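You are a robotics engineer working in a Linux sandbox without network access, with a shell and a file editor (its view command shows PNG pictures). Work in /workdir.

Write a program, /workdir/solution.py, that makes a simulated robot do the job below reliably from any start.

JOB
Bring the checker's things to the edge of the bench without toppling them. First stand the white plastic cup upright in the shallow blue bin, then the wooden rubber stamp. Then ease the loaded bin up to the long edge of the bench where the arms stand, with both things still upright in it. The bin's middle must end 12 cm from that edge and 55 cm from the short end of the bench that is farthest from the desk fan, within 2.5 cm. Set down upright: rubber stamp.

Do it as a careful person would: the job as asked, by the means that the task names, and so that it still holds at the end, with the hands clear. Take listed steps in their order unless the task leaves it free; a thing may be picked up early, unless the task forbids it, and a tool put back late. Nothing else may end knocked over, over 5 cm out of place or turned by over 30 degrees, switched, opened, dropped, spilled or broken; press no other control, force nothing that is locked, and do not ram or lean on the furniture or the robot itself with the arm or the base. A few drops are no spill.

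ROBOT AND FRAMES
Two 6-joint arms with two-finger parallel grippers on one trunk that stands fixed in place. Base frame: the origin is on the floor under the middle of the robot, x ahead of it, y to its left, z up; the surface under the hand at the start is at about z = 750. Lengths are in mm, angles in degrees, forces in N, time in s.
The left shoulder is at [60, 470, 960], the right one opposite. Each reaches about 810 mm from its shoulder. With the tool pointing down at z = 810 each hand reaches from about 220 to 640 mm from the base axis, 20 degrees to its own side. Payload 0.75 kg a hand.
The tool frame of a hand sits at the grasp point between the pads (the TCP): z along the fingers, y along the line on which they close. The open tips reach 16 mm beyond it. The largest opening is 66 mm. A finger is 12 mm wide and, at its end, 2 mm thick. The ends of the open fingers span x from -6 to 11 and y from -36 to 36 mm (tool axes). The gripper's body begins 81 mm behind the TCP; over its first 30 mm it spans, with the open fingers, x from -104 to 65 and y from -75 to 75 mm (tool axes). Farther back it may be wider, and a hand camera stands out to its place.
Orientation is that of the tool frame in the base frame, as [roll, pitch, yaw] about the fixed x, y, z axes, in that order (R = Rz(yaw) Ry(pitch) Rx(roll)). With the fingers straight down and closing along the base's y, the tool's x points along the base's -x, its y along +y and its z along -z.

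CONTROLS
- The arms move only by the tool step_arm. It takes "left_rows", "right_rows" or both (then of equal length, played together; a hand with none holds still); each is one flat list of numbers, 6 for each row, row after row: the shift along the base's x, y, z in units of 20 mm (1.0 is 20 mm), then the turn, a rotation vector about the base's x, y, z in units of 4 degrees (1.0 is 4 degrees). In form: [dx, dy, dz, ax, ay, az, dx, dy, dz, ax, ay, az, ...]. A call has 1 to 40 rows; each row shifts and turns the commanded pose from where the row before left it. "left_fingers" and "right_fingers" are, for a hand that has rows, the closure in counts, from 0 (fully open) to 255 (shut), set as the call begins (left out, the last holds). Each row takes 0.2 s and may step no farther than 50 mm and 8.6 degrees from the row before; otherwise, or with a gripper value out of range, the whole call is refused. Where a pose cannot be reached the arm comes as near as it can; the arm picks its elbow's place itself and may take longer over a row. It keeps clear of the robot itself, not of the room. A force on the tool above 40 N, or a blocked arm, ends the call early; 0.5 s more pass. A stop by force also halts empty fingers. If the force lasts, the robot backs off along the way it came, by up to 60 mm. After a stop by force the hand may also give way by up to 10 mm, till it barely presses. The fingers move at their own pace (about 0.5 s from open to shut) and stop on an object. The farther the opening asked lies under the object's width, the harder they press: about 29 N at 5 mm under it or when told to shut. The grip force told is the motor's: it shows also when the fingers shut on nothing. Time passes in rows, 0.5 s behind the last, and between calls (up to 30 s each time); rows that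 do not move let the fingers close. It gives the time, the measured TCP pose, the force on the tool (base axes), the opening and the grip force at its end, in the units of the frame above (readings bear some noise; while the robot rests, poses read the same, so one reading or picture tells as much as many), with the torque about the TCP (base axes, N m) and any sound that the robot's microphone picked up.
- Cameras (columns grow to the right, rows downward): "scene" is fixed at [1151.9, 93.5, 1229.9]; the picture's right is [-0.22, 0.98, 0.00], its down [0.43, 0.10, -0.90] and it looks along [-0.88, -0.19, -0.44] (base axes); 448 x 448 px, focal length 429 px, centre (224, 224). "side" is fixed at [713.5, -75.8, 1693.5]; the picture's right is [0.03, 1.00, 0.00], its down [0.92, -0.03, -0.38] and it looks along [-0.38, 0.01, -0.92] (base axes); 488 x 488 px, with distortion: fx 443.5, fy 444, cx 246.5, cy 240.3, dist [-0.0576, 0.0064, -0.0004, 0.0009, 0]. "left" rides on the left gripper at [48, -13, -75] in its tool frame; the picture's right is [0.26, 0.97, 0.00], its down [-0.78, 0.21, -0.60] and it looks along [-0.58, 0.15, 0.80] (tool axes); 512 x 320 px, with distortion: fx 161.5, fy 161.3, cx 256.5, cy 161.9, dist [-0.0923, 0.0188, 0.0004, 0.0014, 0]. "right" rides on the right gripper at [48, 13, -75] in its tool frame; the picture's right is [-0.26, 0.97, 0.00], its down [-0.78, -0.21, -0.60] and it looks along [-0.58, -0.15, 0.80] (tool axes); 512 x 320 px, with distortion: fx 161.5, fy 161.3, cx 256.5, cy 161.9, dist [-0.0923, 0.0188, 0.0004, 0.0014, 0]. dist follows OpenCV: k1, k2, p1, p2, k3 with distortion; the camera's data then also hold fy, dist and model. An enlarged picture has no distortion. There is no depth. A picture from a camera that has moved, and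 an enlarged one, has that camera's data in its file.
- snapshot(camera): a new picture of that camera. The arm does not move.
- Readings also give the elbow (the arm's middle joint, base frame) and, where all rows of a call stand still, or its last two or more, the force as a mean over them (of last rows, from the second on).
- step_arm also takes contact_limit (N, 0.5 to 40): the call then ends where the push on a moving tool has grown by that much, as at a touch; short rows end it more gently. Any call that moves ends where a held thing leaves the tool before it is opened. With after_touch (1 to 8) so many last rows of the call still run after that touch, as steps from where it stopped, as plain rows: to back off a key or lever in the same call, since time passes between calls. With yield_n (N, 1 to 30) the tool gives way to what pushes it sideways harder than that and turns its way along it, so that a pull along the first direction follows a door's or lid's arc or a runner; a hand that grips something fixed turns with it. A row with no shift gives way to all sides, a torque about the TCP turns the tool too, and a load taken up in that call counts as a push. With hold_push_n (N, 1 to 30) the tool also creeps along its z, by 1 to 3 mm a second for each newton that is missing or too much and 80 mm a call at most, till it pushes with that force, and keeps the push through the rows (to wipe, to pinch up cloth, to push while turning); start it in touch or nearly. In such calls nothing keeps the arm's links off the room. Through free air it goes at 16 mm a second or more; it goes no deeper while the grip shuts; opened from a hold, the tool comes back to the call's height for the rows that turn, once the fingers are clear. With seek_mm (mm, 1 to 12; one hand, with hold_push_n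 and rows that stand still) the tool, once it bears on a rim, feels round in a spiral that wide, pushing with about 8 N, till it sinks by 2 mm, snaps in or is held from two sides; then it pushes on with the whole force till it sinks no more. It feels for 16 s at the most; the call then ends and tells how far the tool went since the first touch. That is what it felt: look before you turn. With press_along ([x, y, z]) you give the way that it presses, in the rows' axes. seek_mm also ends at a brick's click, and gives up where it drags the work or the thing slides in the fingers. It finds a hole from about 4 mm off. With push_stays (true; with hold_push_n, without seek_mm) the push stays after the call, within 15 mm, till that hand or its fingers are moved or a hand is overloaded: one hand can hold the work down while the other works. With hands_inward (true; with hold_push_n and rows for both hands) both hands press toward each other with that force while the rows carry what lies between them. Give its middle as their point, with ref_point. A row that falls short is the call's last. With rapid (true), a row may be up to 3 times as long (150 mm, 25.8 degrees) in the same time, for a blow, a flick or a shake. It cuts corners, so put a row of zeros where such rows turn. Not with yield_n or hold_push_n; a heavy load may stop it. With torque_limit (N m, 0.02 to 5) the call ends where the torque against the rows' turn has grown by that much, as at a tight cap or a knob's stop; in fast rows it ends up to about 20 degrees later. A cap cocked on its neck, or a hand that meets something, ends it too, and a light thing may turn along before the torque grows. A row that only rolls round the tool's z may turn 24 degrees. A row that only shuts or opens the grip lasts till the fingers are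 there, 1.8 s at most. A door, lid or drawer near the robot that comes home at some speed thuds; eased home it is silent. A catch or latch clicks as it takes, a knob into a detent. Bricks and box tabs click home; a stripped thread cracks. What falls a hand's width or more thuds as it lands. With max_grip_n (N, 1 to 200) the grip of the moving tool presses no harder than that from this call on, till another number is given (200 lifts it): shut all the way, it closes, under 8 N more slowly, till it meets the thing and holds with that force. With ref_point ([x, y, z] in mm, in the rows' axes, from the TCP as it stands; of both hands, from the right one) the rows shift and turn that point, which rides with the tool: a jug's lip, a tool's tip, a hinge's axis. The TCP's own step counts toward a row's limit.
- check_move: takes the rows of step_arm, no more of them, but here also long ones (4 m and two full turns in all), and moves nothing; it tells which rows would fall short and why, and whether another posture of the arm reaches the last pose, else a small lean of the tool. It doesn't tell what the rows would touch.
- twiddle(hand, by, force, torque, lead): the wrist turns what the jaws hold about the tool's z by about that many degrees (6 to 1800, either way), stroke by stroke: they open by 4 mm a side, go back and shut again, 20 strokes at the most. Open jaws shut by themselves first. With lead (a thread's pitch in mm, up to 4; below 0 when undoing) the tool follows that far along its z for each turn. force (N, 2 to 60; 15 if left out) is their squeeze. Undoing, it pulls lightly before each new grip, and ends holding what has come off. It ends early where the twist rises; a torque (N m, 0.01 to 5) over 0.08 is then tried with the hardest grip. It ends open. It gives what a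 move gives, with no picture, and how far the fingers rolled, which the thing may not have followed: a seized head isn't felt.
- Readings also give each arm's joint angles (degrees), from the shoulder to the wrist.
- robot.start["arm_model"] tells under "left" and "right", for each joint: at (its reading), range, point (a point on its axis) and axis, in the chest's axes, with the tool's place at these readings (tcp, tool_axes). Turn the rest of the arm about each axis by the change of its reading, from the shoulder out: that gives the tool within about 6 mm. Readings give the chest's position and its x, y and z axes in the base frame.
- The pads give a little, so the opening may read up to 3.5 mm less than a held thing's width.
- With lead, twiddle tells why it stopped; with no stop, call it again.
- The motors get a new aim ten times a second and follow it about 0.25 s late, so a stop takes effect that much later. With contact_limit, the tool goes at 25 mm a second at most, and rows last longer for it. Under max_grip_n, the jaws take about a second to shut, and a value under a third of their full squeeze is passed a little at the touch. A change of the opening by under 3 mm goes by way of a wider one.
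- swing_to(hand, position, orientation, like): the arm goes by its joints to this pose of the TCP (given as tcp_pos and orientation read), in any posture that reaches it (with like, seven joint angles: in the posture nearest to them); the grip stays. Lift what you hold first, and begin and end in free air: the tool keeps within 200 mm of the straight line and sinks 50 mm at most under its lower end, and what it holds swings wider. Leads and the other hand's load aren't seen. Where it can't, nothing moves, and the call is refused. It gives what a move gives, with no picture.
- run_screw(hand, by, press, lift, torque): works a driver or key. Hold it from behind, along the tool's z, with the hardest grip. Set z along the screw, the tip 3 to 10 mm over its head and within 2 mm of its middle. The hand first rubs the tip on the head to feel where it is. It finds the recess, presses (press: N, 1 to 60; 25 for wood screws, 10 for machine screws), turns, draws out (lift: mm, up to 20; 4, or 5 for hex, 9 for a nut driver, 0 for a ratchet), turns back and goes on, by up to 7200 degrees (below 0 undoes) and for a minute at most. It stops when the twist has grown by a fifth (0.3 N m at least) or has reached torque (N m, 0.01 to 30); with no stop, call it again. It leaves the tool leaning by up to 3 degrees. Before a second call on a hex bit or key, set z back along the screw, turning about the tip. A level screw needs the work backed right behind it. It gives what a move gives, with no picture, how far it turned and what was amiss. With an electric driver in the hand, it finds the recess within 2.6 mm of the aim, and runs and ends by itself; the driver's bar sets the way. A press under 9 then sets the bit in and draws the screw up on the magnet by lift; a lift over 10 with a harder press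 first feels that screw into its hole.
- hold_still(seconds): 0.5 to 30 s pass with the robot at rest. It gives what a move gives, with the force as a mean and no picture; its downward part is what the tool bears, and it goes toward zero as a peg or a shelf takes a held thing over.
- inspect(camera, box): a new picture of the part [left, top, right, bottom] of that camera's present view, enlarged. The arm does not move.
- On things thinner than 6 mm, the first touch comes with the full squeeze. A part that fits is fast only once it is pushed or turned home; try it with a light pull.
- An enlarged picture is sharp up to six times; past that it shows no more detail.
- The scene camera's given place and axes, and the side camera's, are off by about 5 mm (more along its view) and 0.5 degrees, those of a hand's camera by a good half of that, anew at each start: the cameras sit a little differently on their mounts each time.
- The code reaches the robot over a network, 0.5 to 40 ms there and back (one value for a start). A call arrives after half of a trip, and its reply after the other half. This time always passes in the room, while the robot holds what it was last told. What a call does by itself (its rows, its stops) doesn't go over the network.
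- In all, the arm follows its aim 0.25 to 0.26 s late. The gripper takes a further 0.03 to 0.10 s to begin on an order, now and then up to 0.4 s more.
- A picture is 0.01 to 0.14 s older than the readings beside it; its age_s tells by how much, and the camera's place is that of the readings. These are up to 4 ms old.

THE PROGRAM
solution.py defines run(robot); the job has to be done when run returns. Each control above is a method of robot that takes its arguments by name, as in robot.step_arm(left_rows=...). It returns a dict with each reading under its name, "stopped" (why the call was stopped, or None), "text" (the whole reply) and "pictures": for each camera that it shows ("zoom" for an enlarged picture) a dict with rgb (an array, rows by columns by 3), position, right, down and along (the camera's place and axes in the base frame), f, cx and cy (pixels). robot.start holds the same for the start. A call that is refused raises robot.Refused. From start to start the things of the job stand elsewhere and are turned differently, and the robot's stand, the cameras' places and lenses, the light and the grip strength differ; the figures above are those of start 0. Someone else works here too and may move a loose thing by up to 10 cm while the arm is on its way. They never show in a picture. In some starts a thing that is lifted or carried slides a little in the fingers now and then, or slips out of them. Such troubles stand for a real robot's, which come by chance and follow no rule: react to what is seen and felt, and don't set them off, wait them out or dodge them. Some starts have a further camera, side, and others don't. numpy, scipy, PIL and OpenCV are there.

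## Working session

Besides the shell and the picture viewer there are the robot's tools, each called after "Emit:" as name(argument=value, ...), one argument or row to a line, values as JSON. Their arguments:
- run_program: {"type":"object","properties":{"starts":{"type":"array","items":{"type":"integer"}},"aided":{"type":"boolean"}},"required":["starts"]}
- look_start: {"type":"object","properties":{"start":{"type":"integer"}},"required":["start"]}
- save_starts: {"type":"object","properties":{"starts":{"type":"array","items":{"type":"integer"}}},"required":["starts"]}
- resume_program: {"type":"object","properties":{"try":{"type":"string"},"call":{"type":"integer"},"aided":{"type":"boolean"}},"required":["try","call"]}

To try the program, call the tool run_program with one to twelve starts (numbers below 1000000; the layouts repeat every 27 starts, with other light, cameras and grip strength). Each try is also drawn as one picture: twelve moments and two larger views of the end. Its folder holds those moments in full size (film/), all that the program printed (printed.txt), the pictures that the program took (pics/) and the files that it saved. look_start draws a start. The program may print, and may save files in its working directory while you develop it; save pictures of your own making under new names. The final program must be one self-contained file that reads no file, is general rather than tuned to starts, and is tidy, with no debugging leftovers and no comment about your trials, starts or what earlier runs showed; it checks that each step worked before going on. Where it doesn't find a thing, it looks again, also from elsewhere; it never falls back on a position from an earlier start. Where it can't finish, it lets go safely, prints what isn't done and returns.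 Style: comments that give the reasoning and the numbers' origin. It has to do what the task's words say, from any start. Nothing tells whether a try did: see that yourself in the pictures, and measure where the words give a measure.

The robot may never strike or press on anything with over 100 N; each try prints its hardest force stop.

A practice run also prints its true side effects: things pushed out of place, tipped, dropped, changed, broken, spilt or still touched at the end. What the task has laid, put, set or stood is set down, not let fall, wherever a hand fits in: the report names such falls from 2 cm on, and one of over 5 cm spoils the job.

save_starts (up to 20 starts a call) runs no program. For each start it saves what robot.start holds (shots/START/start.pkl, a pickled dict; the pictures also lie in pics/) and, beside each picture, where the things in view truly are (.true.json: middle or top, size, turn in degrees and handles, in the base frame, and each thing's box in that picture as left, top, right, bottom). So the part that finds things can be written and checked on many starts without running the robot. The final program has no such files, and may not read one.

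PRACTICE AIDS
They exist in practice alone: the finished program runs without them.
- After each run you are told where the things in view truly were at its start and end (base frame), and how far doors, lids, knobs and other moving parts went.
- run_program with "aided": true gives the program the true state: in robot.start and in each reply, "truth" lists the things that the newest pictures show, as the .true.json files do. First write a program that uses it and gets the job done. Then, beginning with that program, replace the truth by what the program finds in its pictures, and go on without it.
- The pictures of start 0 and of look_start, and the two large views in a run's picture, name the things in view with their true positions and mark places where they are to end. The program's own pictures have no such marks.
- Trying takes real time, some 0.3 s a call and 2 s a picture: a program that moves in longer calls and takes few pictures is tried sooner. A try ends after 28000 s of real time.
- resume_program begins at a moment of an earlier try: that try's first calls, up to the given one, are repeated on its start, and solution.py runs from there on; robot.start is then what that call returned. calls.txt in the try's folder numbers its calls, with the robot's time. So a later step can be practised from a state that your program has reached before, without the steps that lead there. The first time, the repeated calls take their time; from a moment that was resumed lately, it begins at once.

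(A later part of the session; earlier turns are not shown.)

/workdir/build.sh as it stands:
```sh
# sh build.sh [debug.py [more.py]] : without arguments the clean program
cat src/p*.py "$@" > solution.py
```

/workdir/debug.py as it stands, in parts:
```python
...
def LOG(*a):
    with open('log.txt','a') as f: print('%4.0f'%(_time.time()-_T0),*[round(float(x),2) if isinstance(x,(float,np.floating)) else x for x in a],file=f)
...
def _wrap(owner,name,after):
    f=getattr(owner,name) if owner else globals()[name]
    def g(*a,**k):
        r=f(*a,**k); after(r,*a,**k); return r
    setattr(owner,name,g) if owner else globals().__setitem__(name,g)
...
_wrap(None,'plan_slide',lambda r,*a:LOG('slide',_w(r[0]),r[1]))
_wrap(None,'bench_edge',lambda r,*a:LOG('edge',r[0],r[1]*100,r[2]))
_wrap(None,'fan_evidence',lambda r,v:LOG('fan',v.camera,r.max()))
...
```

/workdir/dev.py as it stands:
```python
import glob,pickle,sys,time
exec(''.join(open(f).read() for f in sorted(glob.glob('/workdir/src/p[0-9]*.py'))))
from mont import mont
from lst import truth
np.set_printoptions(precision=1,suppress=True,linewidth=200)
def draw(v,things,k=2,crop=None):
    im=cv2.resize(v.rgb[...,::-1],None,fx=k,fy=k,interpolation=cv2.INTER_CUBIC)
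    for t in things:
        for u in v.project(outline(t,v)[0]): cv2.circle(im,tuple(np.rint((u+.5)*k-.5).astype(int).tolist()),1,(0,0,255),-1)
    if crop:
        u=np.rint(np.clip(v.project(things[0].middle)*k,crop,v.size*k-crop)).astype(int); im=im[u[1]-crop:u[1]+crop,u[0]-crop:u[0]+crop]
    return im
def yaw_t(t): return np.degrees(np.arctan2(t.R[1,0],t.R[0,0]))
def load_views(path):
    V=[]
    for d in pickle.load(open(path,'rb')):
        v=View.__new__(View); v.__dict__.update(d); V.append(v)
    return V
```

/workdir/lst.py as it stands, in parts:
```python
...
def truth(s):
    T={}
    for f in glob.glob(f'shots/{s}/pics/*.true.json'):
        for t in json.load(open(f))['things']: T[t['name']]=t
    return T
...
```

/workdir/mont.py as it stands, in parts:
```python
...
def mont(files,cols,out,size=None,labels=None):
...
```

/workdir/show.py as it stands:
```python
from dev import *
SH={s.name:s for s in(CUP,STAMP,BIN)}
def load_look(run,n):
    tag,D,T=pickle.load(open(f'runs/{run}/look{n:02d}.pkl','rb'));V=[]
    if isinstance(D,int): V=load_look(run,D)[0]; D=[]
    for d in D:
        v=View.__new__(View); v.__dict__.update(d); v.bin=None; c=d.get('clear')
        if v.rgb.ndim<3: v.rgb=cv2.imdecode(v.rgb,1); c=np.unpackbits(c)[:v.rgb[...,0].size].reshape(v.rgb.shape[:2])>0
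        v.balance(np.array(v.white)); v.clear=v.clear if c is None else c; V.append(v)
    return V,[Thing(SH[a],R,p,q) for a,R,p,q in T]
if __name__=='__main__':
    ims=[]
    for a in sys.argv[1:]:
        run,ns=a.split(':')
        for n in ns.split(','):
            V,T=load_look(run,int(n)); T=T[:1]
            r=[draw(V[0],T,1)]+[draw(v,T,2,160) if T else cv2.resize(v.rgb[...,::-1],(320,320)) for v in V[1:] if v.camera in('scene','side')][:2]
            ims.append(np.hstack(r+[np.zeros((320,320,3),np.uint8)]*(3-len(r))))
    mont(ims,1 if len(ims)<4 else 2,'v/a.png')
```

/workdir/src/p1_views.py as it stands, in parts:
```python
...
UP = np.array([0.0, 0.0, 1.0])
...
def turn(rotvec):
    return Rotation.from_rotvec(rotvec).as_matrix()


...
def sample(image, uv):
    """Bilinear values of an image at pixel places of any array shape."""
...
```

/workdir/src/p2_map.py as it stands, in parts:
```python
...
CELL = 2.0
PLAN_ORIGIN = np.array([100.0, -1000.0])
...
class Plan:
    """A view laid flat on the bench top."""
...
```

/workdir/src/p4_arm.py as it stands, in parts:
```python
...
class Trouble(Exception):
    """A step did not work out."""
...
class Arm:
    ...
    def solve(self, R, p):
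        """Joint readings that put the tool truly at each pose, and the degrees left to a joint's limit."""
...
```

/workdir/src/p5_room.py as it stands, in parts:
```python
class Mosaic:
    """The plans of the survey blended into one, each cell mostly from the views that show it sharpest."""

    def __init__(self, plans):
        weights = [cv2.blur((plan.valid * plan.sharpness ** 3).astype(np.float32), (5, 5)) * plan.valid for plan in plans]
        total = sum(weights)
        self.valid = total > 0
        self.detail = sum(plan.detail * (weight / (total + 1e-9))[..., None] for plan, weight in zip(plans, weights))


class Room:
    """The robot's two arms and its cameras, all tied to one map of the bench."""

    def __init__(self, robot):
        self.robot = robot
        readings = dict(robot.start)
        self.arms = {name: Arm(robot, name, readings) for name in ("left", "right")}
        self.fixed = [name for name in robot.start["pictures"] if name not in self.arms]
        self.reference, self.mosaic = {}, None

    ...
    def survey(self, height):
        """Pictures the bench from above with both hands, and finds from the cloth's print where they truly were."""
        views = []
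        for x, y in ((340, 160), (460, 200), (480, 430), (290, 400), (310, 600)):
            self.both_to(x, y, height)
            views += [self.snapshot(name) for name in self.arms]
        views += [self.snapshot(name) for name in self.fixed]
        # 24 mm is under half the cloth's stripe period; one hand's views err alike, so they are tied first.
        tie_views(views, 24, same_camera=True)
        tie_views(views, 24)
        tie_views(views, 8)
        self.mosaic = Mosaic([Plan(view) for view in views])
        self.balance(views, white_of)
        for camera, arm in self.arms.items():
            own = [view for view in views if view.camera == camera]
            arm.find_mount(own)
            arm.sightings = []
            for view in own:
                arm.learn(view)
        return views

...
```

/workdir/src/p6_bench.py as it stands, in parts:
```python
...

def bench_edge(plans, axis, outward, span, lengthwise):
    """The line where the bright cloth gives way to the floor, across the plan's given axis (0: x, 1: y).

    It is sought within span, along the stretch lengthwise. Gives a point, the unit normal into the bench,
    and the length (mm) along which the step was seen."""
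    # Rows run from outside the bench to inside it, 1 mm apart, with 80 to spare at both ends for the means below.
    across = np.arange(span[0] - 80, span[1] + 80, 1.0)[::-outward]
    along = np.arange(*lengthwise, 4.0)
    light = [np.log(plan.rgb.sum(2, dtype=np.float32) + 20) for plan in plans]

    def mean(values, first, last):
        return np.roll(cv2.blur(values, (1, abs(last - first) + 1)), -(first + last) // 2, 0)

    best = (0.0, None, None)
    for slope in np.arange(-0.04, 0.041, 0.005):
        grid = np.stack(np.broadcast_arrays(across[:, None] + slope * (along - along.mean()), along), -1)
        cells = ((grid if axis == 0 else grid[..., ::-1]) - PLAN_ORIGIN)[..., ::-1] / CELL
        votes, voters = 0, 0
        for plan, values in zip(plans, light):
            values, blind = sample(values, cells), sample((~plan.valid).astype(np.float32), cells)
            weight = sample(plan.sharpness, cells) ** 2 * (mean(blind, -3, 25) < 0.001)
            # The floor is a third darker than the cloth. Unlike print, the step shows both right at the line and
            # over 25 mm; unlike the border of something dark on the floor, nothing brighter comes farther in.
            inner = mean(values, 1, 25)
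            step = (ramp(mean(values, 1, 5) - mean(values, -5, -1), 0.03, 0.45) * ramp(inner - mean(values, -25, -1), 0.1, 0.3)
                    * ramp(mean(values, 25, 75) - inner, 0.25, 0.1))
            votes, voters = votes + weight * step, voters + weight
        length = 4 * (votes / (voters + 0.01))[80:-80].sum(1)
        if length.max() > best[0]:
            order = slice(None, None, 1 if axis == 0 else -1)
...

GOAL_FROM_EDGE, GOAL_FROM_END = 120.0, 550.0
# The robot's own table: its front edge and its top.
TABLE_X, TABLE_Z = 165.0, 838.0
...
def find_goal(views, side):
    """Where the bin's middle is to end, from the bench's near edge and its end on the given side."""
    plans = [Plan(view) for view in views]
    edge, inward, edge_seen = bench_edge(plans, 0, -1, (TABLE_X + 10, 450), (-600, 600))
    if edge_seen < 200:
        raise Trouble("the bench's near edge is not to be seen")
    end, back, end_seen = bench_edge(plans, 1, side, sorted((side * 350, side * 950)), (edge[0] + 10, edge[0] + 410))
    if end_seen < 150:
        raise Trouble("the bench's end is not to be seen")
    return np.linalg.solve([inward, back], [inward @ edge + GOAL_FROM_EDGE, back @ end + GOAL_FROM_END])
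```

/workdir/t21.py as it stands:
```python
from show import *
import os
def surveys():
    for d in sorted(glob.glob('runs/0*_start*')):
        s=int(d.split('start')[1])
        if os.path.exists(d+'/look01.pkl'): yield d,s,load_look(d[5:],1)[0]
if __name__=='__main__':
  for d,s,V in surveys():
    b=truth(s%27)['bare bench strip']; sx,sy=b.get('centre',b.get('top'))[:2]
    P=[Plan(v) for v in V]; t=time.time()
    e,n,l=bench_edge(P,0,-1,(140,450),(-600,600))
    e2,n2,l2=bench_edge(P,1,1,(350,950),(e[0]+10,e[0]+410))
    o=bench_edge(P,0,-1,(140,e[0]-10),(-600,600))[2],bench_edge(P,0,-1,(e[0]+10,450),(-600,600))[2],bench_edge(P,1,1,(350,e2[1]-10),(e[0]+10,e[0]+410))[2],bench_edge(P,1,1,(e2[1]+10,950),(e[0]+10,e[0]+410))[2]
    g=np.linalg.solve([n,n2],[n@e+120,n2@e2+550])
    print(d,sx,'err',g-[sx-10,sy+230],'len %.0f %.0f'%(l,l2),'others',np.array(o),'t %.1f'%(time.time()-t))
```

View /workdir/runs/010_start9/film.png

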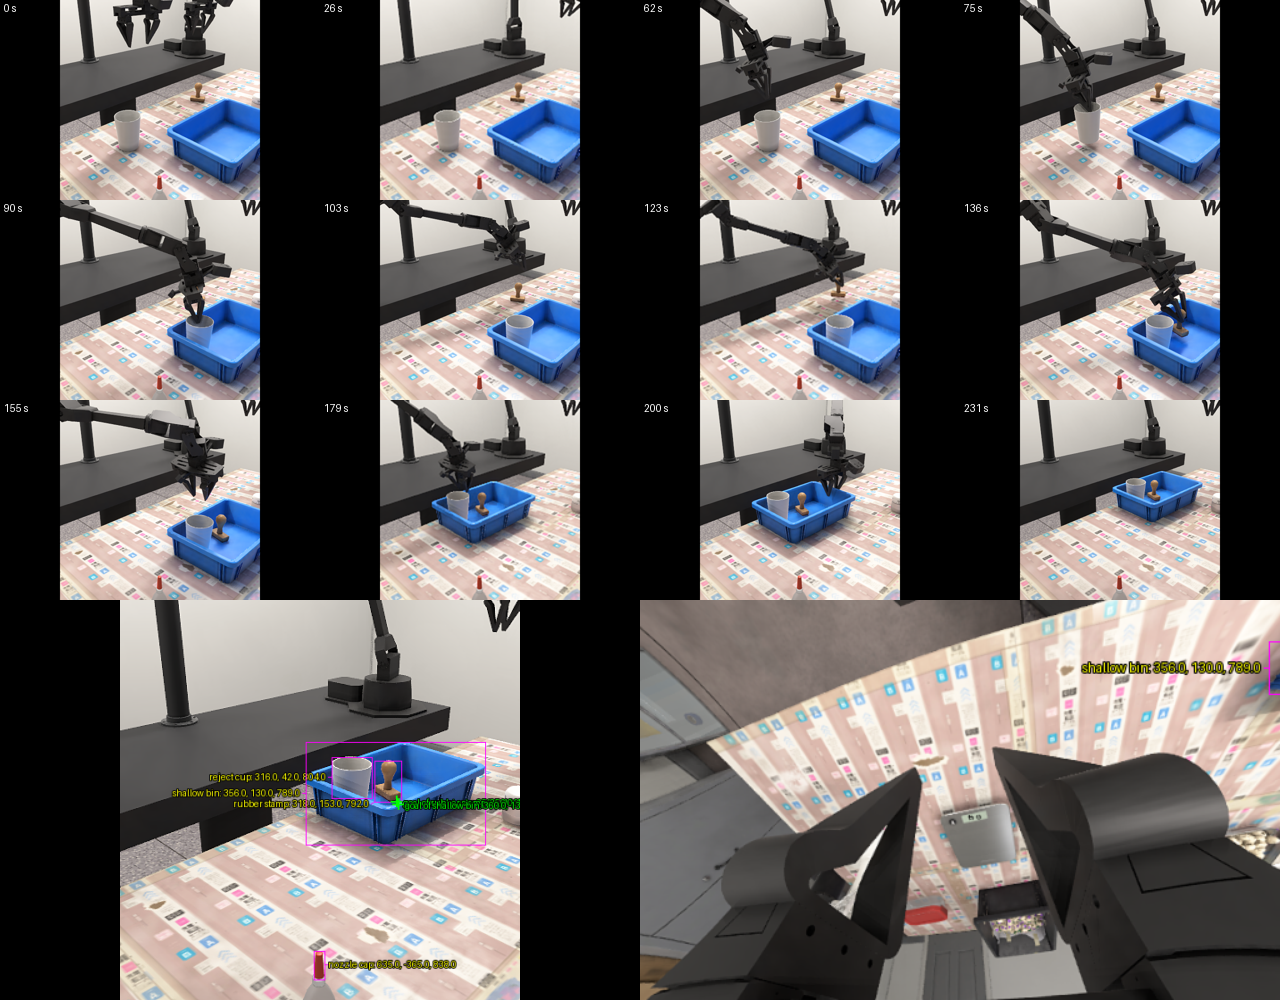

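```bash
cd /workdir && cat > t20.py <<'E'
from show import *
ims=[]
for run in sys.argv[1:]:
  V,T=load_look(run,1)
  for v in V[10:]:
    p=Plan(v)
    im=p.rgb[25:65,300:700,::-1].astype(np.uint8).copy(); m=~p.valid[25:65,300:700]; im[m,2]=np.minimum(im[m,2].astype(int)+50,255)
    im=cv2.resize(im,None,fx=3,fy=3,interpolation=cv2.INTER_CUBIC)
    for u in range(0,1200,100): cv2.line(im,(u,61),(u+8,61),(0,255,0),1)
    cv2.putText(im,v.camera+str(v.C.round()),(0,15),0,.5,(0,255,255)); ims.append(im)
cv2.imwrite('v/a.png',np.vstack(ims))
E
python3 t20.py 010_start15
```

```text
(no output)
```

View /workdir/v/a.png

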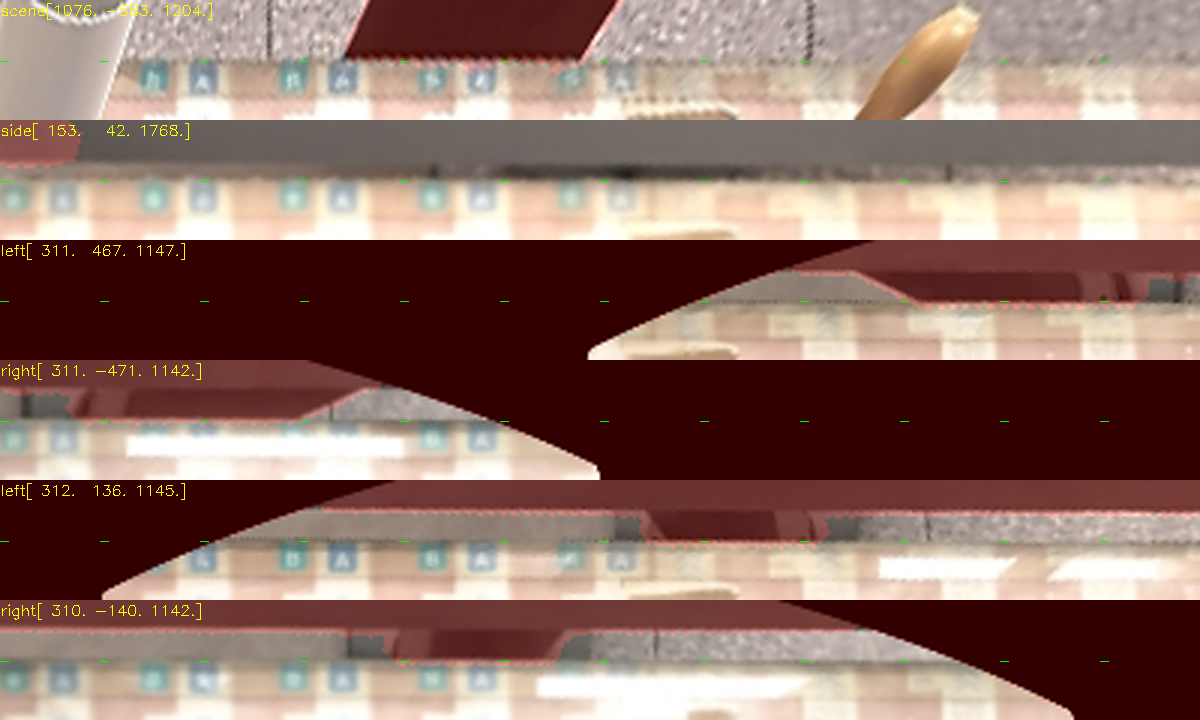

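```bash
cd /workdir && python3 - <<'E'
s=open('src/p6_bench.py').read()
s=s.replace("    light = [np.log(plan.rgb.sum(2, dtype=np.float32) + 20) for plan in plans]\n","    # Brightness plus warmth: the cloth's white and pink, and glints on it, score alike, and the grey floor lower.\n    light = [2 * np.log(plan.rgb[..., 0] + 20) - np.log(plan.rgb[..., 2] + 20) for plan in plans]\n")
s=s.replace("            # The floor is a third darker than the cloth. Unlike print,","            # The step is 0.3 or more. Unlike print,")
open('src/p6_bench.py','w').write(s)
E
sed -i 's/(140,/(175,/g; s/(175,e\[0\]-10)/(140,e[0]-10)/' t21.py; python3 t21.py
```

```text
runs/008_start0 370.0 err [-0.6 -6.5] len 785 244 others [213.2 258.9 117.9  48.1] t 3.2
runs/008_start10 370.0 err [ 3.9 -6. ] len 955 311 others [576.1 316.6  84.7  45.4] t 3.2
runs/008_start13 320.0 err [ 9.  -6.6] len 349 355 others [208.6 331.7  89.3  52.1] t 3.2
runs/008_start6 370.0 err [ 0. -5.] len 895 274 others [264.6 291.   73.7  46.9] t 3.3
runs/009_start11 370.0 err [ 0.6 -9.4] len 935 305 others [261.3 345.   81.4  43.9] t 3.2
runs/009_start12 370.0 err [ 0. -5.] len 793 188 others [301.4 293.6 106.4  30.7] t 3.2
runs/009_start14 320.0 err [ 5.1 -4. ] len 398 293 others [228.8 306.7  71.3  47. ] t 3.2
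runs/009_start2 370.0 err [-1. -5.] len 868 275 others [268.1 312.7  89.1  37.6] t 3.2
runs/009_start3 370.0 err [ 2.6 -4.4] len 951 302 others [288.2 347.   87.4  46. ] t 3.2
runs/009_start4 420.0 err [ 3. -6.] len 844 208 others [414.4 266.1  87.7  33.9] t 3.3
runs/009_start5 370.0 err [-0.1 -5.6] len 829 310 others [259.6 345.6  30.5  59.6] t 3.2
runs/009_start7 320.0 err [ 2.6 -5. ] len 437 203 others [182.  291.6 113.6  37.3] t 3.3
runs/009_start8 370.0 err [-3.6 -4.5] len 929 304 others [459.7 320.4  81.3  42.7] t 3.2
runs/009_start9 370.0 err [-2.6 -6.5] len 775 217 others [201.9 259.1 119.6  37.9] t 3.2
runs/010_start12 370.0 err [ 1. -5.] len 872 196 others [216.8 268.8 103.8  30. ] t 4.2
runs/010_start15 320.0 err [ 5. -1.] len 401 202 others [174.3 250.3 113.2  39.9] t 4.1
runs/010_start16 370.0 err [ 1. -1.] len 907 290 others [239.2 307.7  86.4  35. ] t 4.1
runs/010_start17 370.0 err [ 1. -1.] len 893 239 others [243.5 293.   85.3  52.2] t 4.2
runs/010_start7 320.0 err [ 3.6 -5. ] len 502 204 others [188.  271.3 111.6  34.8] t 4.3
runs/010_start9 370.0 err [-2.6 -6.5] len 832 214 others [201.3 254.9 117.5  36.8] t 4.2
```

```bash
cd /workdir && cat > t25.py <<'E'
from t21 import *
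W,H=330,170; tiles=[]
for d,s,V in surveys():
    if d[5:] not in('010_start15','010_start7','010_start9','010_start12','010_start16','008_start13','009_start14','009_start4','008_start10','009_start8'): continue
    b=truth(s%27)['bare bench strip']; sx,sy=b.get('centre',b.get('top'))[:2]
    P=[Plan(v) for v in V]
    w=[p.valid*p.sharpness**2 for p in P]
    for axis in(0,1):
        im=np.full((H,W,3),255,np.uint8); cv2.line(im,(W//2,0),(W//2,H),(0,200,0),1)
        for col,f,k in(((0,0,0),lambda p,v:np.log(p.rgb.max(2)/v.level+.05),150),((0,0,255),lambda p,v:np.log(p.rgb[...,0]+8)-np.log(p.rgb[...,2]+8)-v.white.sum(),300)):
            num=sum(f(p,v)*x for p,v,x in zip(P,V,w));den=sum(w)
            if axis==0: c=int((sx-130-100)/2); pr=(num[:,250:750].sum(1)/(den[:,250:750].sum(1)+1e-9))[c-40:c+41]
            else: c=int((sy+780+1000)/2); r=int((sx-130-100)/2); pr=(num[r+10:r+200].sum(0)/(den[r+10:r+200].sum(0)+1e-9))[c-40:c+41][::-1]
            cv2.polylines(im,[np.c_[W//2+(np.arange(len(pr))-40)*4,(30 if k==150 else 130)-pr*k].astype(np.int32)],False,col)
        cv2.putText(im,d[5:]+' '+str(sx),(0,12),0,.4,(255,0,0)); tiles.append(im)
mont(tiles,4,'v/a.png')
E
python3 t25.py
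```

```text
(no output)
```

View /workdir/v/a.png

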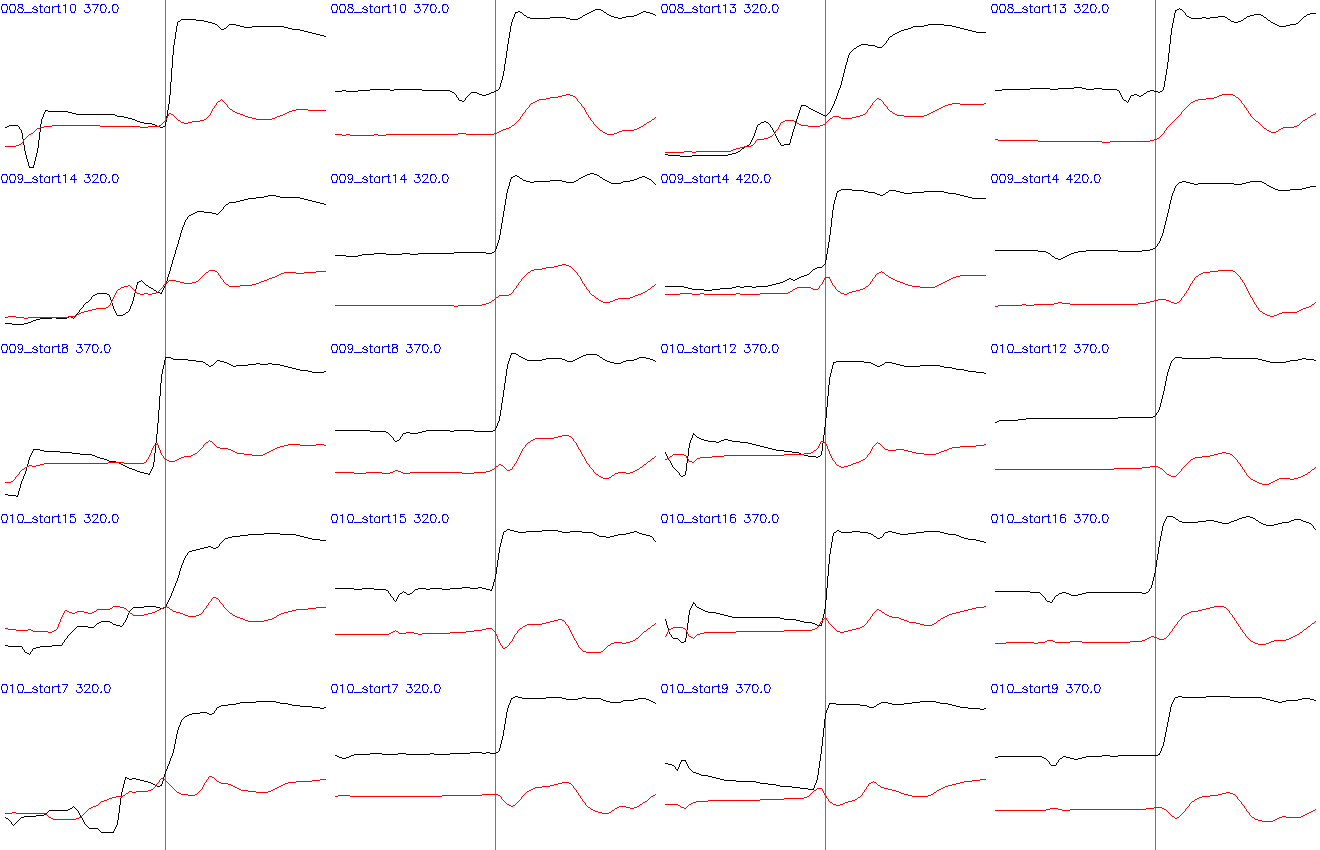

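```bash
cd /workdir && python3 - <<'E'
s=open('src/p6_bench.py').read()
a=s.index('def bench_edge'); b=s.index('GOAL_FROM_EDGE, GOAL_FROM_END =')
s=s[:a]+'''def bench_edge(mosaic, start, outward, half_length):
    """The line where the cloth gives way to the floor, going outward from a point on the bench.

    Gives a point on it and the unit normal into the bench."""
    steps = np.arange(0.0, 600)
    best = (0.0, None, None)
    # The line is tried at slants of up to 3 degrees; at the right one the drop is sharpest.
    for slant in np.radians(np.arange(-3, 3.1, 0.25)):
        normal = (turn(slant * UP) @ np.r_[outward, 0])[:2]
        along = np.outer(np.arange(-half_length, half_length, 4.0), [-normal[1], normal[0]])
        cells = (start + np.outer(steps, normal)[:, None] + along - PLAN_ORIGIN)[..., ::-1] / CELL
        light = np.ma.masked_array(sample(mosaic.light, cells), sample(mosaic.valid.astype(np.float32), cells) < 1)
        # The median along the line ignores print and things. Pink and white are equally bright in their red,
        # and the floor is darker by 0.35 or more.
        profile = np.ma.median(light, 1).filled(0)
        profile[light.count(1) < 40] = np.nan
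        drops = np.flatnonzero(profile[:-20] - profile[20:] > 0.22)
        if len(drops):
            stretch = profile[drops[0]:drops[0] + 32]
            sharpness = np.nanmax(stretch[:-4] - stretch[4:])
            if sharpness > best[0]:
                # Shade on the cloth lengthens the drop inward, so the edge is taken two thirds down it.
                lower = stretch < (stretch[0] + 2 * np.nanmin(stretch)) / 3
                best = (sharpness, start + (drops[0] + lower.argmax() - 0.5) * normal, -normal)
    if best[1] is None:
        raise Trouble("the bench's edge is not to be seen")
    return best[1:]


'''+s[b:]
a=s.index('    plans = [Plan(view) for view in views]\n    edge')
s=s[:a]+'''    mosaic = Mosaic(views)
    edge, inward = bench_edge(mosaic, np.array([480.0, 0]), (-1, 0), 500)
    end, back = bench_edge(mosaic, edge + [200, side * 350], (0, side), 180)
    return np.linalg.solve([inward, back], [inward @ edge + GOAL_FROM_EDGE, back @ end + GOAL_FROM_END])
'''
open('src/p6_bench.py','w').write(s)
s=open('src/p5_room.py').read()
a=s.index('    def __init__(self, plans):'); b=s.index('class Room')
s=s[:a]+'''    def __init__(self, views):
        total = self.detail = self.light = 0
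        for view in views:
            plan = Plan(view)
            weight = cv2.blur((plan.valid * plan.sharpness ** 3).astype(np.float32), (5, 5)) * plan.valid
            total = total + weight
            self.detail = self.detail + plan.detail * weight[..., None]
            self.light = self.light + np.log(plan.rgb.max(2) / np.float32(view.level) + 0.05) * weight
        self.valid = total > 0
        self.detail /= total[..., None] + 1e-9
        self.light /= total + 1e-9


'''+s[b:]
s=s.replace("Mosaic([Plan(view) for view in views])","Mosaic(views)")
open('src/p5_room.py','w').write(s)
s=open('debug.py').read().replace("LOG('edge',r[0],r[1]*100,r[2])","LOG('edge',r[0],r[1]*100)")
open('debug.py','w').write(s)
s=open('t21.py').read()
s=s[:s.index("    P=[Plan")]+'''    t=time.time(); M=Mosaic(V); e,n=bench_edge(M,np.array([480.,0]),(-1,0),500); e2,n2=bench_edge(M,e+[200,350],(0,1),180)
    g=np.linalg.solve([n,n2],[n@e+120,n2@e2+550]); B=load_look(d[5:],1)[1][0]
    print(d,sx,'err',g-[sx-10,sy+230],'slant',np.array([n[1],n2[0]])*57.3,'binerr',B.p[:2]-truth(s%27)['shallow bin']['centre'][:2],'t %.1f'%(time.time()-t),M.detail.dtype)
'''
open('t21.py','w').write(s)
E
python3 t21.py
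```

```text
runs/008_start0 370.0 err [-1.5 -4.9] slant [-0.   0.3] binerr [ 1. -1.] t 1.4 float32
runs/008_start10 370.0 err [ 3.3 -4.1] slant [-0.3 -0.3] binerr [ 3.4 -0.2] t 1.4 float32
runs/008_start13 320.0 err [-28.6  -9.8] slant [-2.7  2.2] binerr [ 2.3 -1.4] t 1.4 float32
runs/008_start6 370.0 err [-0.5 -3.5] slant [-0. -0.] binerr [ 1.4 -0.2] t 1.4 float32
runs/009_start11 370.0 err [-0.8 -9.7] slant [0.3 1.5] binerr [ 0.2 -2.1] t 1.5 float32
runs/009_start12 370.0 err [-0.5 -3.5] slant [-0. -0.] binerr [ 2.7 -0.7] t 1.5 float32
runs/009_start14 320.0 err [ 2.5 -6.2] slant [-0.3  2.7] binerr [-0.2  0.5] t 1.5 float32
runs/009_start2 370.0 err [-1.5 -8. ] slant [-0.  3.] binerr [ 0.6 -0.2] t 1.5 float32
runs/009_start3 370.0 err [ 1.5 -2.5] slant [-0. -0.] binerr [4.4 1.7] t 1.5 float32
runs/009_start4 420.0 err [ 1.5 -5.2] slant [-0.   0.5] binerr [3.2 0.9] t 1.6 float32
runs/009_start5 370.0 err [-1.7 -3.7] slant [-0.5 -0.5] binerr [-0.2 -2.7] t 1.5 float32
runs/009_start7 320.0 err [ 2.2 -6.3] slant [0.3 1.7] binerr [-1.8  1.5] t 1.5 float32
runs/009_start8 370.0 err [-4.5 -2.5] slant [-0. -0.] binerr [-1.2  2.5] t 1.5 float32
runs/009_start9 370.0 err [-3.  -4.9] slant [0.3 0.3] binerr [ 0.9 -1.6] t 1.5 float32
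runs/010_start12 370.0 err [-0.5 -3.5] slant [-0. -0.] binerr [ 2.8 -0.1] t 1.9 float32
runs/010_start15 320.0 err [ 7.7 -4. ] slant [-1.5  2.7] binerr [-0.7  4.7] t 1.9 float32
runs/010_start16 370.0 err [ 0.5 -4. ] slant [-0.  3.] binerr [2.7 0.1] t 1.9 float32
runs/010_start17 370.0 err [0.5 0.4] slant [-0.   0.8] binerr [2.8 1.4] t 1.8 float32
runs/010_start7 320.0 err [ 1.5 -7.3] slant [-0.   2.5] binerr [-2.1  0.7] t 1.9 float32
runs/010_start9 370.0 err [-3.  -5.3] slant [0.3 0.5] binerr [-0.8 -1.6] t 1.8 float32
```

```bash
cd /workdir && python3 - <<'E'
s=open('src/p6_bench.py').read()
a=s.index('def bench_edge'); b=s.index('GOAL_FROM_EDGE, GOAL_FROM_END =')
s=s[:a]+'''def edge_points(mosaic, starts, outward):
    """Where the cloth gives way to the floor, going outward from each of these points in a lane 60 mm wide."""
    lane = np.outer(np.arange(500), outward)[:, None] + np.outer(np.arange(-30, 31, CELL), [-outward[1], outward[0]])
    points = []
    for start in starts:
        cells = (start + lane - PLAN_ORIGIN)[..., ::-1] / CELL
        # The median across the lane ignores the print; where most of the lane is unseen it is not a number.
        light = np.where(sample(mosaic.valid.astype(np.float32), cells) < 1, np.nan, sample(mosaic.light, cells))
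        profile = np.sort(light, 1)[:, light.shape[1] // 2]
        # Pink and white are equally bright in their red; the floor is darker by 0.35 or more and stays so.
        drops = np.flatnonzero(profile[:-30] - np.fmax(profile[18:-12], profile[30:]) > 0.22)
        if len(drops):
            # Shade on the cloth draws the drop out inward, so the edge is taken two thirds of the way down.
            stretch = profile[drops[0]:drops[0] + 26]
            lower = stretch < (stretch[0] + 2 * np.nanmin(stretch)) / 3
            points.append(start + (drops[0] + lower.argmax() - 0.5) * outward)
    return np.reshape(points, (-1, 2))


def line_through(points, normals):
    """The line (unit normal, offset) with one of these normals that the most points lie on, to within 4 mm."""
    depths = np.array(normals) @ points.T
    support = np.clip(1 - ((depths[:, :, None] - depths[:, None]) / 4) ** 2, 0, 1)
    if not len(points) or support.sum(2).max() < 4:
        raise Trouble("the bench's edge is not to be seen")
    k, i = np.unravel_index(support.sum(2).argmax(), depths.shape)
    return normals[k], np.average(depths[k], weights=support[k, i])


'''+s[b:]
a=s.index('    mosaic = Mosaic(views)\n    edge')
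s=s[:a]+'''    mosaic = Mosaic(views)
    # The robot faces the bench, to within 3 degrees, and the bench is square-cornered.
    points = edge_points(mosaic, [(450, y) for y in range(-570, 571, 30)], np.array([-1, 0]))
    inward, edge = line_through(points, [np.array([np.cos(a), np.sin(a)]) for a in np.radians(np.arange(-3, 3.01, 0.1))])
    outward = side * np.array([-inward[1], inward[0]])
    points = edge_points(mosaic, [(edge + depth) * inward + 400 * outward for depth in range(45, 400, 30)], outward)
    _, end = line_through(points, [outward])
    return (edge + GOAL_FROM_EDGE) * inward + (end - GOAL_FROM_END) * outward
'''
open('src/p6_bench.py','w').write(s)
s=open('debug.py').read().replace("_wrap(None,'bench_edge',lambda r,*a:LOG('edge',r[0],r[1]*100))","_wrap(None,'line_through',lambda r,p,n:LOG('edge',r[0]*57.3,r[1],np.rint(p@r[0]-r[1]).astype(int)))")
open('debug.py','w').write(s)
s=open('t21.py').read()
s=s[:s.index("    t=time.time(); M=")]+'''    import dev
    out=[]; f=line_through
    def g(p,n):
        r=f(p,n); out.append(' '.join('%d'%x for x in np.rint(p@r[0]-r[1]))); return r
    find_goal.__globals__['line_through']=g
    G=find_goal(V,1); B=load_look(d[5:],1)[1][0]; find_goal.__globals__['line_through']=f
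    print(d[5:],sx,G-[sx-10,sy+230],*out,sep='|')
'''
open('t21.py','w').write(s)
E
python3 t21.py
```

```text
008_start0|370.0|[-1.2 -5.4]|0 0 -1 0 0 0 0 0 0 0 -1 0 -1 0 0 0 1 1 1 1 -1 0 0 0 0 187 0 0 0 0 0 0 0 0 0 0 0 0|-1 0 0 0 0 0 0 0 -194 -195 -196 -196
008_start10|370.0|[ 3.1 -4.4]|1 0 0 0 1 1 0 0 0 0 0 123 124 0 0 -1 -1 0 1 1 0 0 -1 0 0 154 0 0 0 0 0 0 0 0 -1 -1 0 0 0|0 0 0 0 1 1 1 0 -194 -195 -195 -195
008_start13|320.0|[ 6.5 -5.6]|24 25 24 5 -1 24 -1 2 23 -1 -1 26 20 3 26 21 25 27 24 27 4 2 37 -54 1 3 2 0 0 -1 -1 0 0 -1 -1 0 0 -1|-67 0 0 0 0 0 0 0 -194 -195 -195 -195
008_start6|370.0|[-0.9 -3.1]|0 0 0 0 -1 -1 -1 -1 0 0 0 119 124 0 0 0 1 -42 -1 -1 -1 -1 -1 97 95 1 1 1 1 1 0 0 0 1 1 0 1|0 0 0 0 0 0 -1 -1 -195 -196 -197 -197
009_start11|370.0|[-0.8 -8.3]|0 0 -1 -1 0 0 -1 -1 0 0 0 0 0 0 0 0 0 0 0 170 168 0 0 0 0 0 0 0 1 0 1 0 0 0 0 -1 1 1 1|0 0 0 0 1 1 1 0 -194 -194 -195 -195
009_start12|370.0|[-0.6 -3.9]|1 0 0 0 0 0 0 0 0 124 -2 121 0 1 -4 -4 -2 -53 -53 0 -53 -1 -1 0 0 0 0 0 -1 1 1 1 0 0 0 0 0 0 0|0 0 0 0 0 0 0 0 -195 -196 -196 -196
009_start14|320.0|[ 3.6 -2.6]|0 25 -1 0 1 1 1 0 1 28 165 0 -2 19 3 2 19 23 26 19 18 -41 -43 0 -2 -1 -2 -1 204 0 -1 -2 -1 1 2 2|0 0 0 0 0 0 0 0 -195 -195 -209 -196
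009_start2|370.0|[-1.3 -4.5]|1 1 0 0 0 0 0 0 1 0 0 0 0 0 0 0 0 0 0 0 0 0 0 0 0 1 122 121 1 0 0 0 0 0 1 1 1|0 0 0 0 0 0 0 0 -193 -195 -195 -195
009_start3|370.0|[ 1.1 -2.7]|0 0 0 1 0 0 0 0 0 0 0 123 123 0 0 0 0 0 0 0 -1 0 -1 0 0 134 133 0 0 0 0 -1 -1 0 0 1 1 0 1|0 0 0 0 0 0 0 -1 -195 -196 -195 -196
009_start4|420.0|[ 1.7 -4.7]|1 1 1 0 1 1 -1 84 -8 0 0 0 0 0 0 0 1 1 0 0 0 0 0 0 0 0 0 0 0 0 0 0 0 0 0 0 0 0 0|-1 0 -1 0 0 0 0 0 -196 -196 -200 -196
009_start5|370.0|[-1.4 -3.7]|0 0 0 0 0 124 0 135 123 -1 0 0 0 0 0 -1 0 0 1 1 1 1 -1 139 137 0 0 0 0 0 0 0 0 0 0 -1 0 -67 -67|0 0 -1 0 0 0 0 -1 -1 -1 0 0
009_start7|320.0|[ 1.4 -4.4]|0 0 -2 1 1 192 -2 -2 3 -3 -1 3 3 2 17 1 1 1 0 176 -4 -3 -2 -1 -1 0 2 2 2 -1 -2 -1 0 1 -1 0 1 1 -1|0 0 0 0 0 0 0 0 -194 -195 -195 -195
009_start8|370.0|[-4.8 -3.3]|0 0 0 -1 -1 -1 0 0 0 0 0 0 0 -1 -1 -1 0 0 1 1 1 0 0 0 -1 0 0 155 140 0 0 0 0 0 0 1 1 1 1|0 0 0 0 0 0 0 0 -194 -195 -196 -196
009_start9|370.0|[-3.5 -5.1]|0 0 0 -1 -1 -1 -1 -1 0 0 0 0 0 0 0 1 1 0 0 1 0 0 0 0 129 0 0 1 1 1 0 0 -1 0 0 0 0 0 0|-1 -1 -1 0 0 0 0 -1 -195 -197 -197 -197
010_start12|370.0|[-0.3 -3.9]|1 0 0 0 0 0 0 0 0 124 -1 120 0 0 0 0 0 1 1 0 0 0 1 0 0 0 0 0 0 0 0 0 -1 -1 -1 0 0 0 0|0 0 0 0 0 0 0 0 -195 -196 -196 -196
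010_start15|320.0|[ 4.3 -0. ]|-1 0 0 -2 -3 1 1 3 1 1 2 0 0 2 1 1 17 0 -3 -2 -3 -2 -1 -1 -1 1 1 1 1 -1 0 0 -1 0 1 1 0 1 0|0 0 0 0 0 0 0 0 -194 -195 -195 -195
010_start16|370.0|[-0.  -0.2]|0 -1 -1 -1 0 0 0 0 0 0 0 -1 -1 -1 0 185 185 183 184 0 0 0 0 101 0 0 1 1 1 1 0 0 0 1 0 1 0 0 0|0 0 0 0 0 0 0 0 -195 -195 -197 -197
010_start17|370.0|[0.4 1.4]|1 0 0 0 0 0 0 0 0 0 0 0 0 0 0 0 0 0 1 0 0 0 0 -1 -1 0 0 0 0 1 0 -1 -1 -1 -1 0 0 0 0|-1 0 0 0 0 0 0 0 -197 -197 -198 -198
010_start7|320.0|[ 1.4 -4. ]|0 0 -1 0 215 192 -2 -2 3 -1 0 3 1 1 3 2 2 1 0 -2 -2 -2 0 1 0 0 1 2 0 1 -1 -1 0 1 -1 -1 0 0 -2|0 0 0 0 0 0 0 0 -195 -195 -195 -195
010_start9|370.0|[-3.4 -4.9]|0 -1 0 0 0 -1 -1 0 0 0 0 0 0 0 0 1 1 0 0 0 0 0 0 0 132 0 0 1 1 1 0 0 -1 -1 0 0 0 0 0|-1 -1 0 0 0 0 0 0 -196 -196 -197 -197
```

```bash
cd /workdir && python3 - <<'E'
s=open('src/p6_bench.py').read()
s=s.replace('''        # Pink and white are equally bright in their red; the floor is darker by 0.35 or more and stays so.
        drops = np.flatnonzero(profile[:-30] - np.fmax(profile[18:-12], profile[30:]) > 0.22)
''','''        # Pink and white are equally bright in their red. The floor is darker by 0.35 or more and,
        # unlike a dark thing on the bench, stays so for the next 160 mm.
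        beyond = np.fmax.reduce(np.lib.stride_tricks.sliding_window_view(profile[18:], 160), 1)
        drops = np.flatnonzero(profile[:len(beyond)] - beyond > 0.22)
''').replace("np.arange(500), outward","np.arange(700), outward")
s=s.replace('''    """The line (unit normal, offset) with one of these normals that the most points lie on, to within 4 mm."""
    depths = np.array(normals) @ points.T
    support = np.clip(1 - ((depths[:, :, None] - depths[:, None]) / 4) ** 2, 0, 1)
    if not len(points) or support.sum(2).max() < 4:
        raise Trouble("the bench's edge is not to be seen")
    k, i = np.unravel_index(support.sum(2).argmax(), depths.shape)
    return normals[k], np.average(depths[k], weights=support[k, i])
''','''    """The line (outward normal, offset) with one of these normals that many points lie on, to within 4 mm."""
    offsets = np.array(normals) @ points.T
    agree = np.clip(1 - ((offsets[:, :, None] - offsets[:, None]) / 4) ** 2, 0, 1)
    support = agree.sum(2)
    if support.max(initial=0) < 4:
        raise Trouble("the bench's edge is not to be seen")
    k = support.max(1).argmax()
    # Tape along the edge can make a second line farther in, so of two strong lines the outer one counts.
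    i = np.where(support[k] > 0.6 * support.max(), offsets[k], -np.inf).argmax()
    return normals[k], np.median(offsets[k, np.abs(offsets[k] - offsets[k, i]) < 6])
''')
a=s.index('    # The robot faces the bench')
s=s[:a]+'''    # The robot faces the bench, to within 3 degrees, and the bench is square-cornered.
    points = edge_points(mosaic, [(450, y) for y in range(-570, 571, 30)], np.array([-1, 0]))
    normals = [-np.array([np.cos(a), np.sin(a)]) for a in np.radians(np.arange(-3, 3.01, 0.1))]
    near, edge = line_through(points[points[:, 0] > TABLE_X + 10], normals)
    outward = side * np.array([near[1], -near[0]])
    points = edge_points(mosaic, [(edge - depth) * near + 400 * outward for depth in range(45, 400, 30)], outward)
    _, end = line_through(points, [outward])
    return (edge - GOAL_FROM_EDGE) * near + (end - GOAL_FROM_END) * outward
'''
open('src/p6_bench.py','w').write(s)
E
python3 t21.py | cut -d'|' -f1-3,5; sh build.sh debug.py
```

```text
008_start0|370.0|[-1.2 -5.2]|-1 0 0 0 0 0 0 0 0 0 0 1
008_start10|370.0|[ 3.  -4.3]|-1 0 -1 0 1 0 0 0 0 0 0 1
008_start13|320.0|[ 6.5 -6.1]|1 1 0 0 0 0 0 0 0 0 0 0
008_start6|370.0|[-0.8 -2.9]|0 0 0 0 0 0 -1 -1 -1 -1 -1 0
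009_start11|370.0|[-0.8 -8.6]|0 0 0 0 1 1 1 0 0 0 1 1
009_start12|370.0|[-0.4 -3.9]|0 0 0 0 0 0 0 1 0 0 1 1
009_start14|320.0|[ 3.2 -2.6]|0 0 0 0 0 0 0 0 -1 0 0 0
009_start2|370.0|[-1.5 -4.5]|0 0 0 0 0 0 0 0 0 0 1 1
009_start3|370.0|[ 1.1 -2.6]|0 0 0 0 0 0 0 -1 -1 -1 0 0
009_start4|420.0|[ 1.5 -4.5]|-1 0 -1 0 0 0 0 0 0 0 1 0
009_start5|370.0|[-1.5 -3.4]|0 0 -1 0 0 0 0 -1 -1 -1 0 0
009_start7|320.0|[ 1.2 -4.4]|0 0 0 0 0 0 0 0 0 0 0 0
009_start8|370.0|[-4.9 -3.3]|0 0 0 0 0 0 0 0 0 0 1 1
009_start9|370.0|[-3.6 -5.1]|-1 0 -1 0 0 0 0 -1 -1 -1 0 0
010_start12|370.0|[-0.4 -3.9]|0 0 0 0 0 0 0 0 0 0 1 0
010_start15|320.0|[ 4.2 -0. ]|0 0 0 0 0 0 0 0 -1 0 0 -1
010_start16|370.0|[0.3 0.1]|-1 0 0 0 0 0 0 0 -1 0 0 0
010_start17|370.0|[0.5 1.5]|-1 0 0 0 0 0 0 0 -1 0 0 0
010_start7|320.0|[ 1.6 -4.4]|0 0 0 0 0 0 0 0 0 0 1 0
010_start9|370.0|[-3.4 -5.1]|0 0 0 0 0 0 0 0 -1 0 0 -1
```

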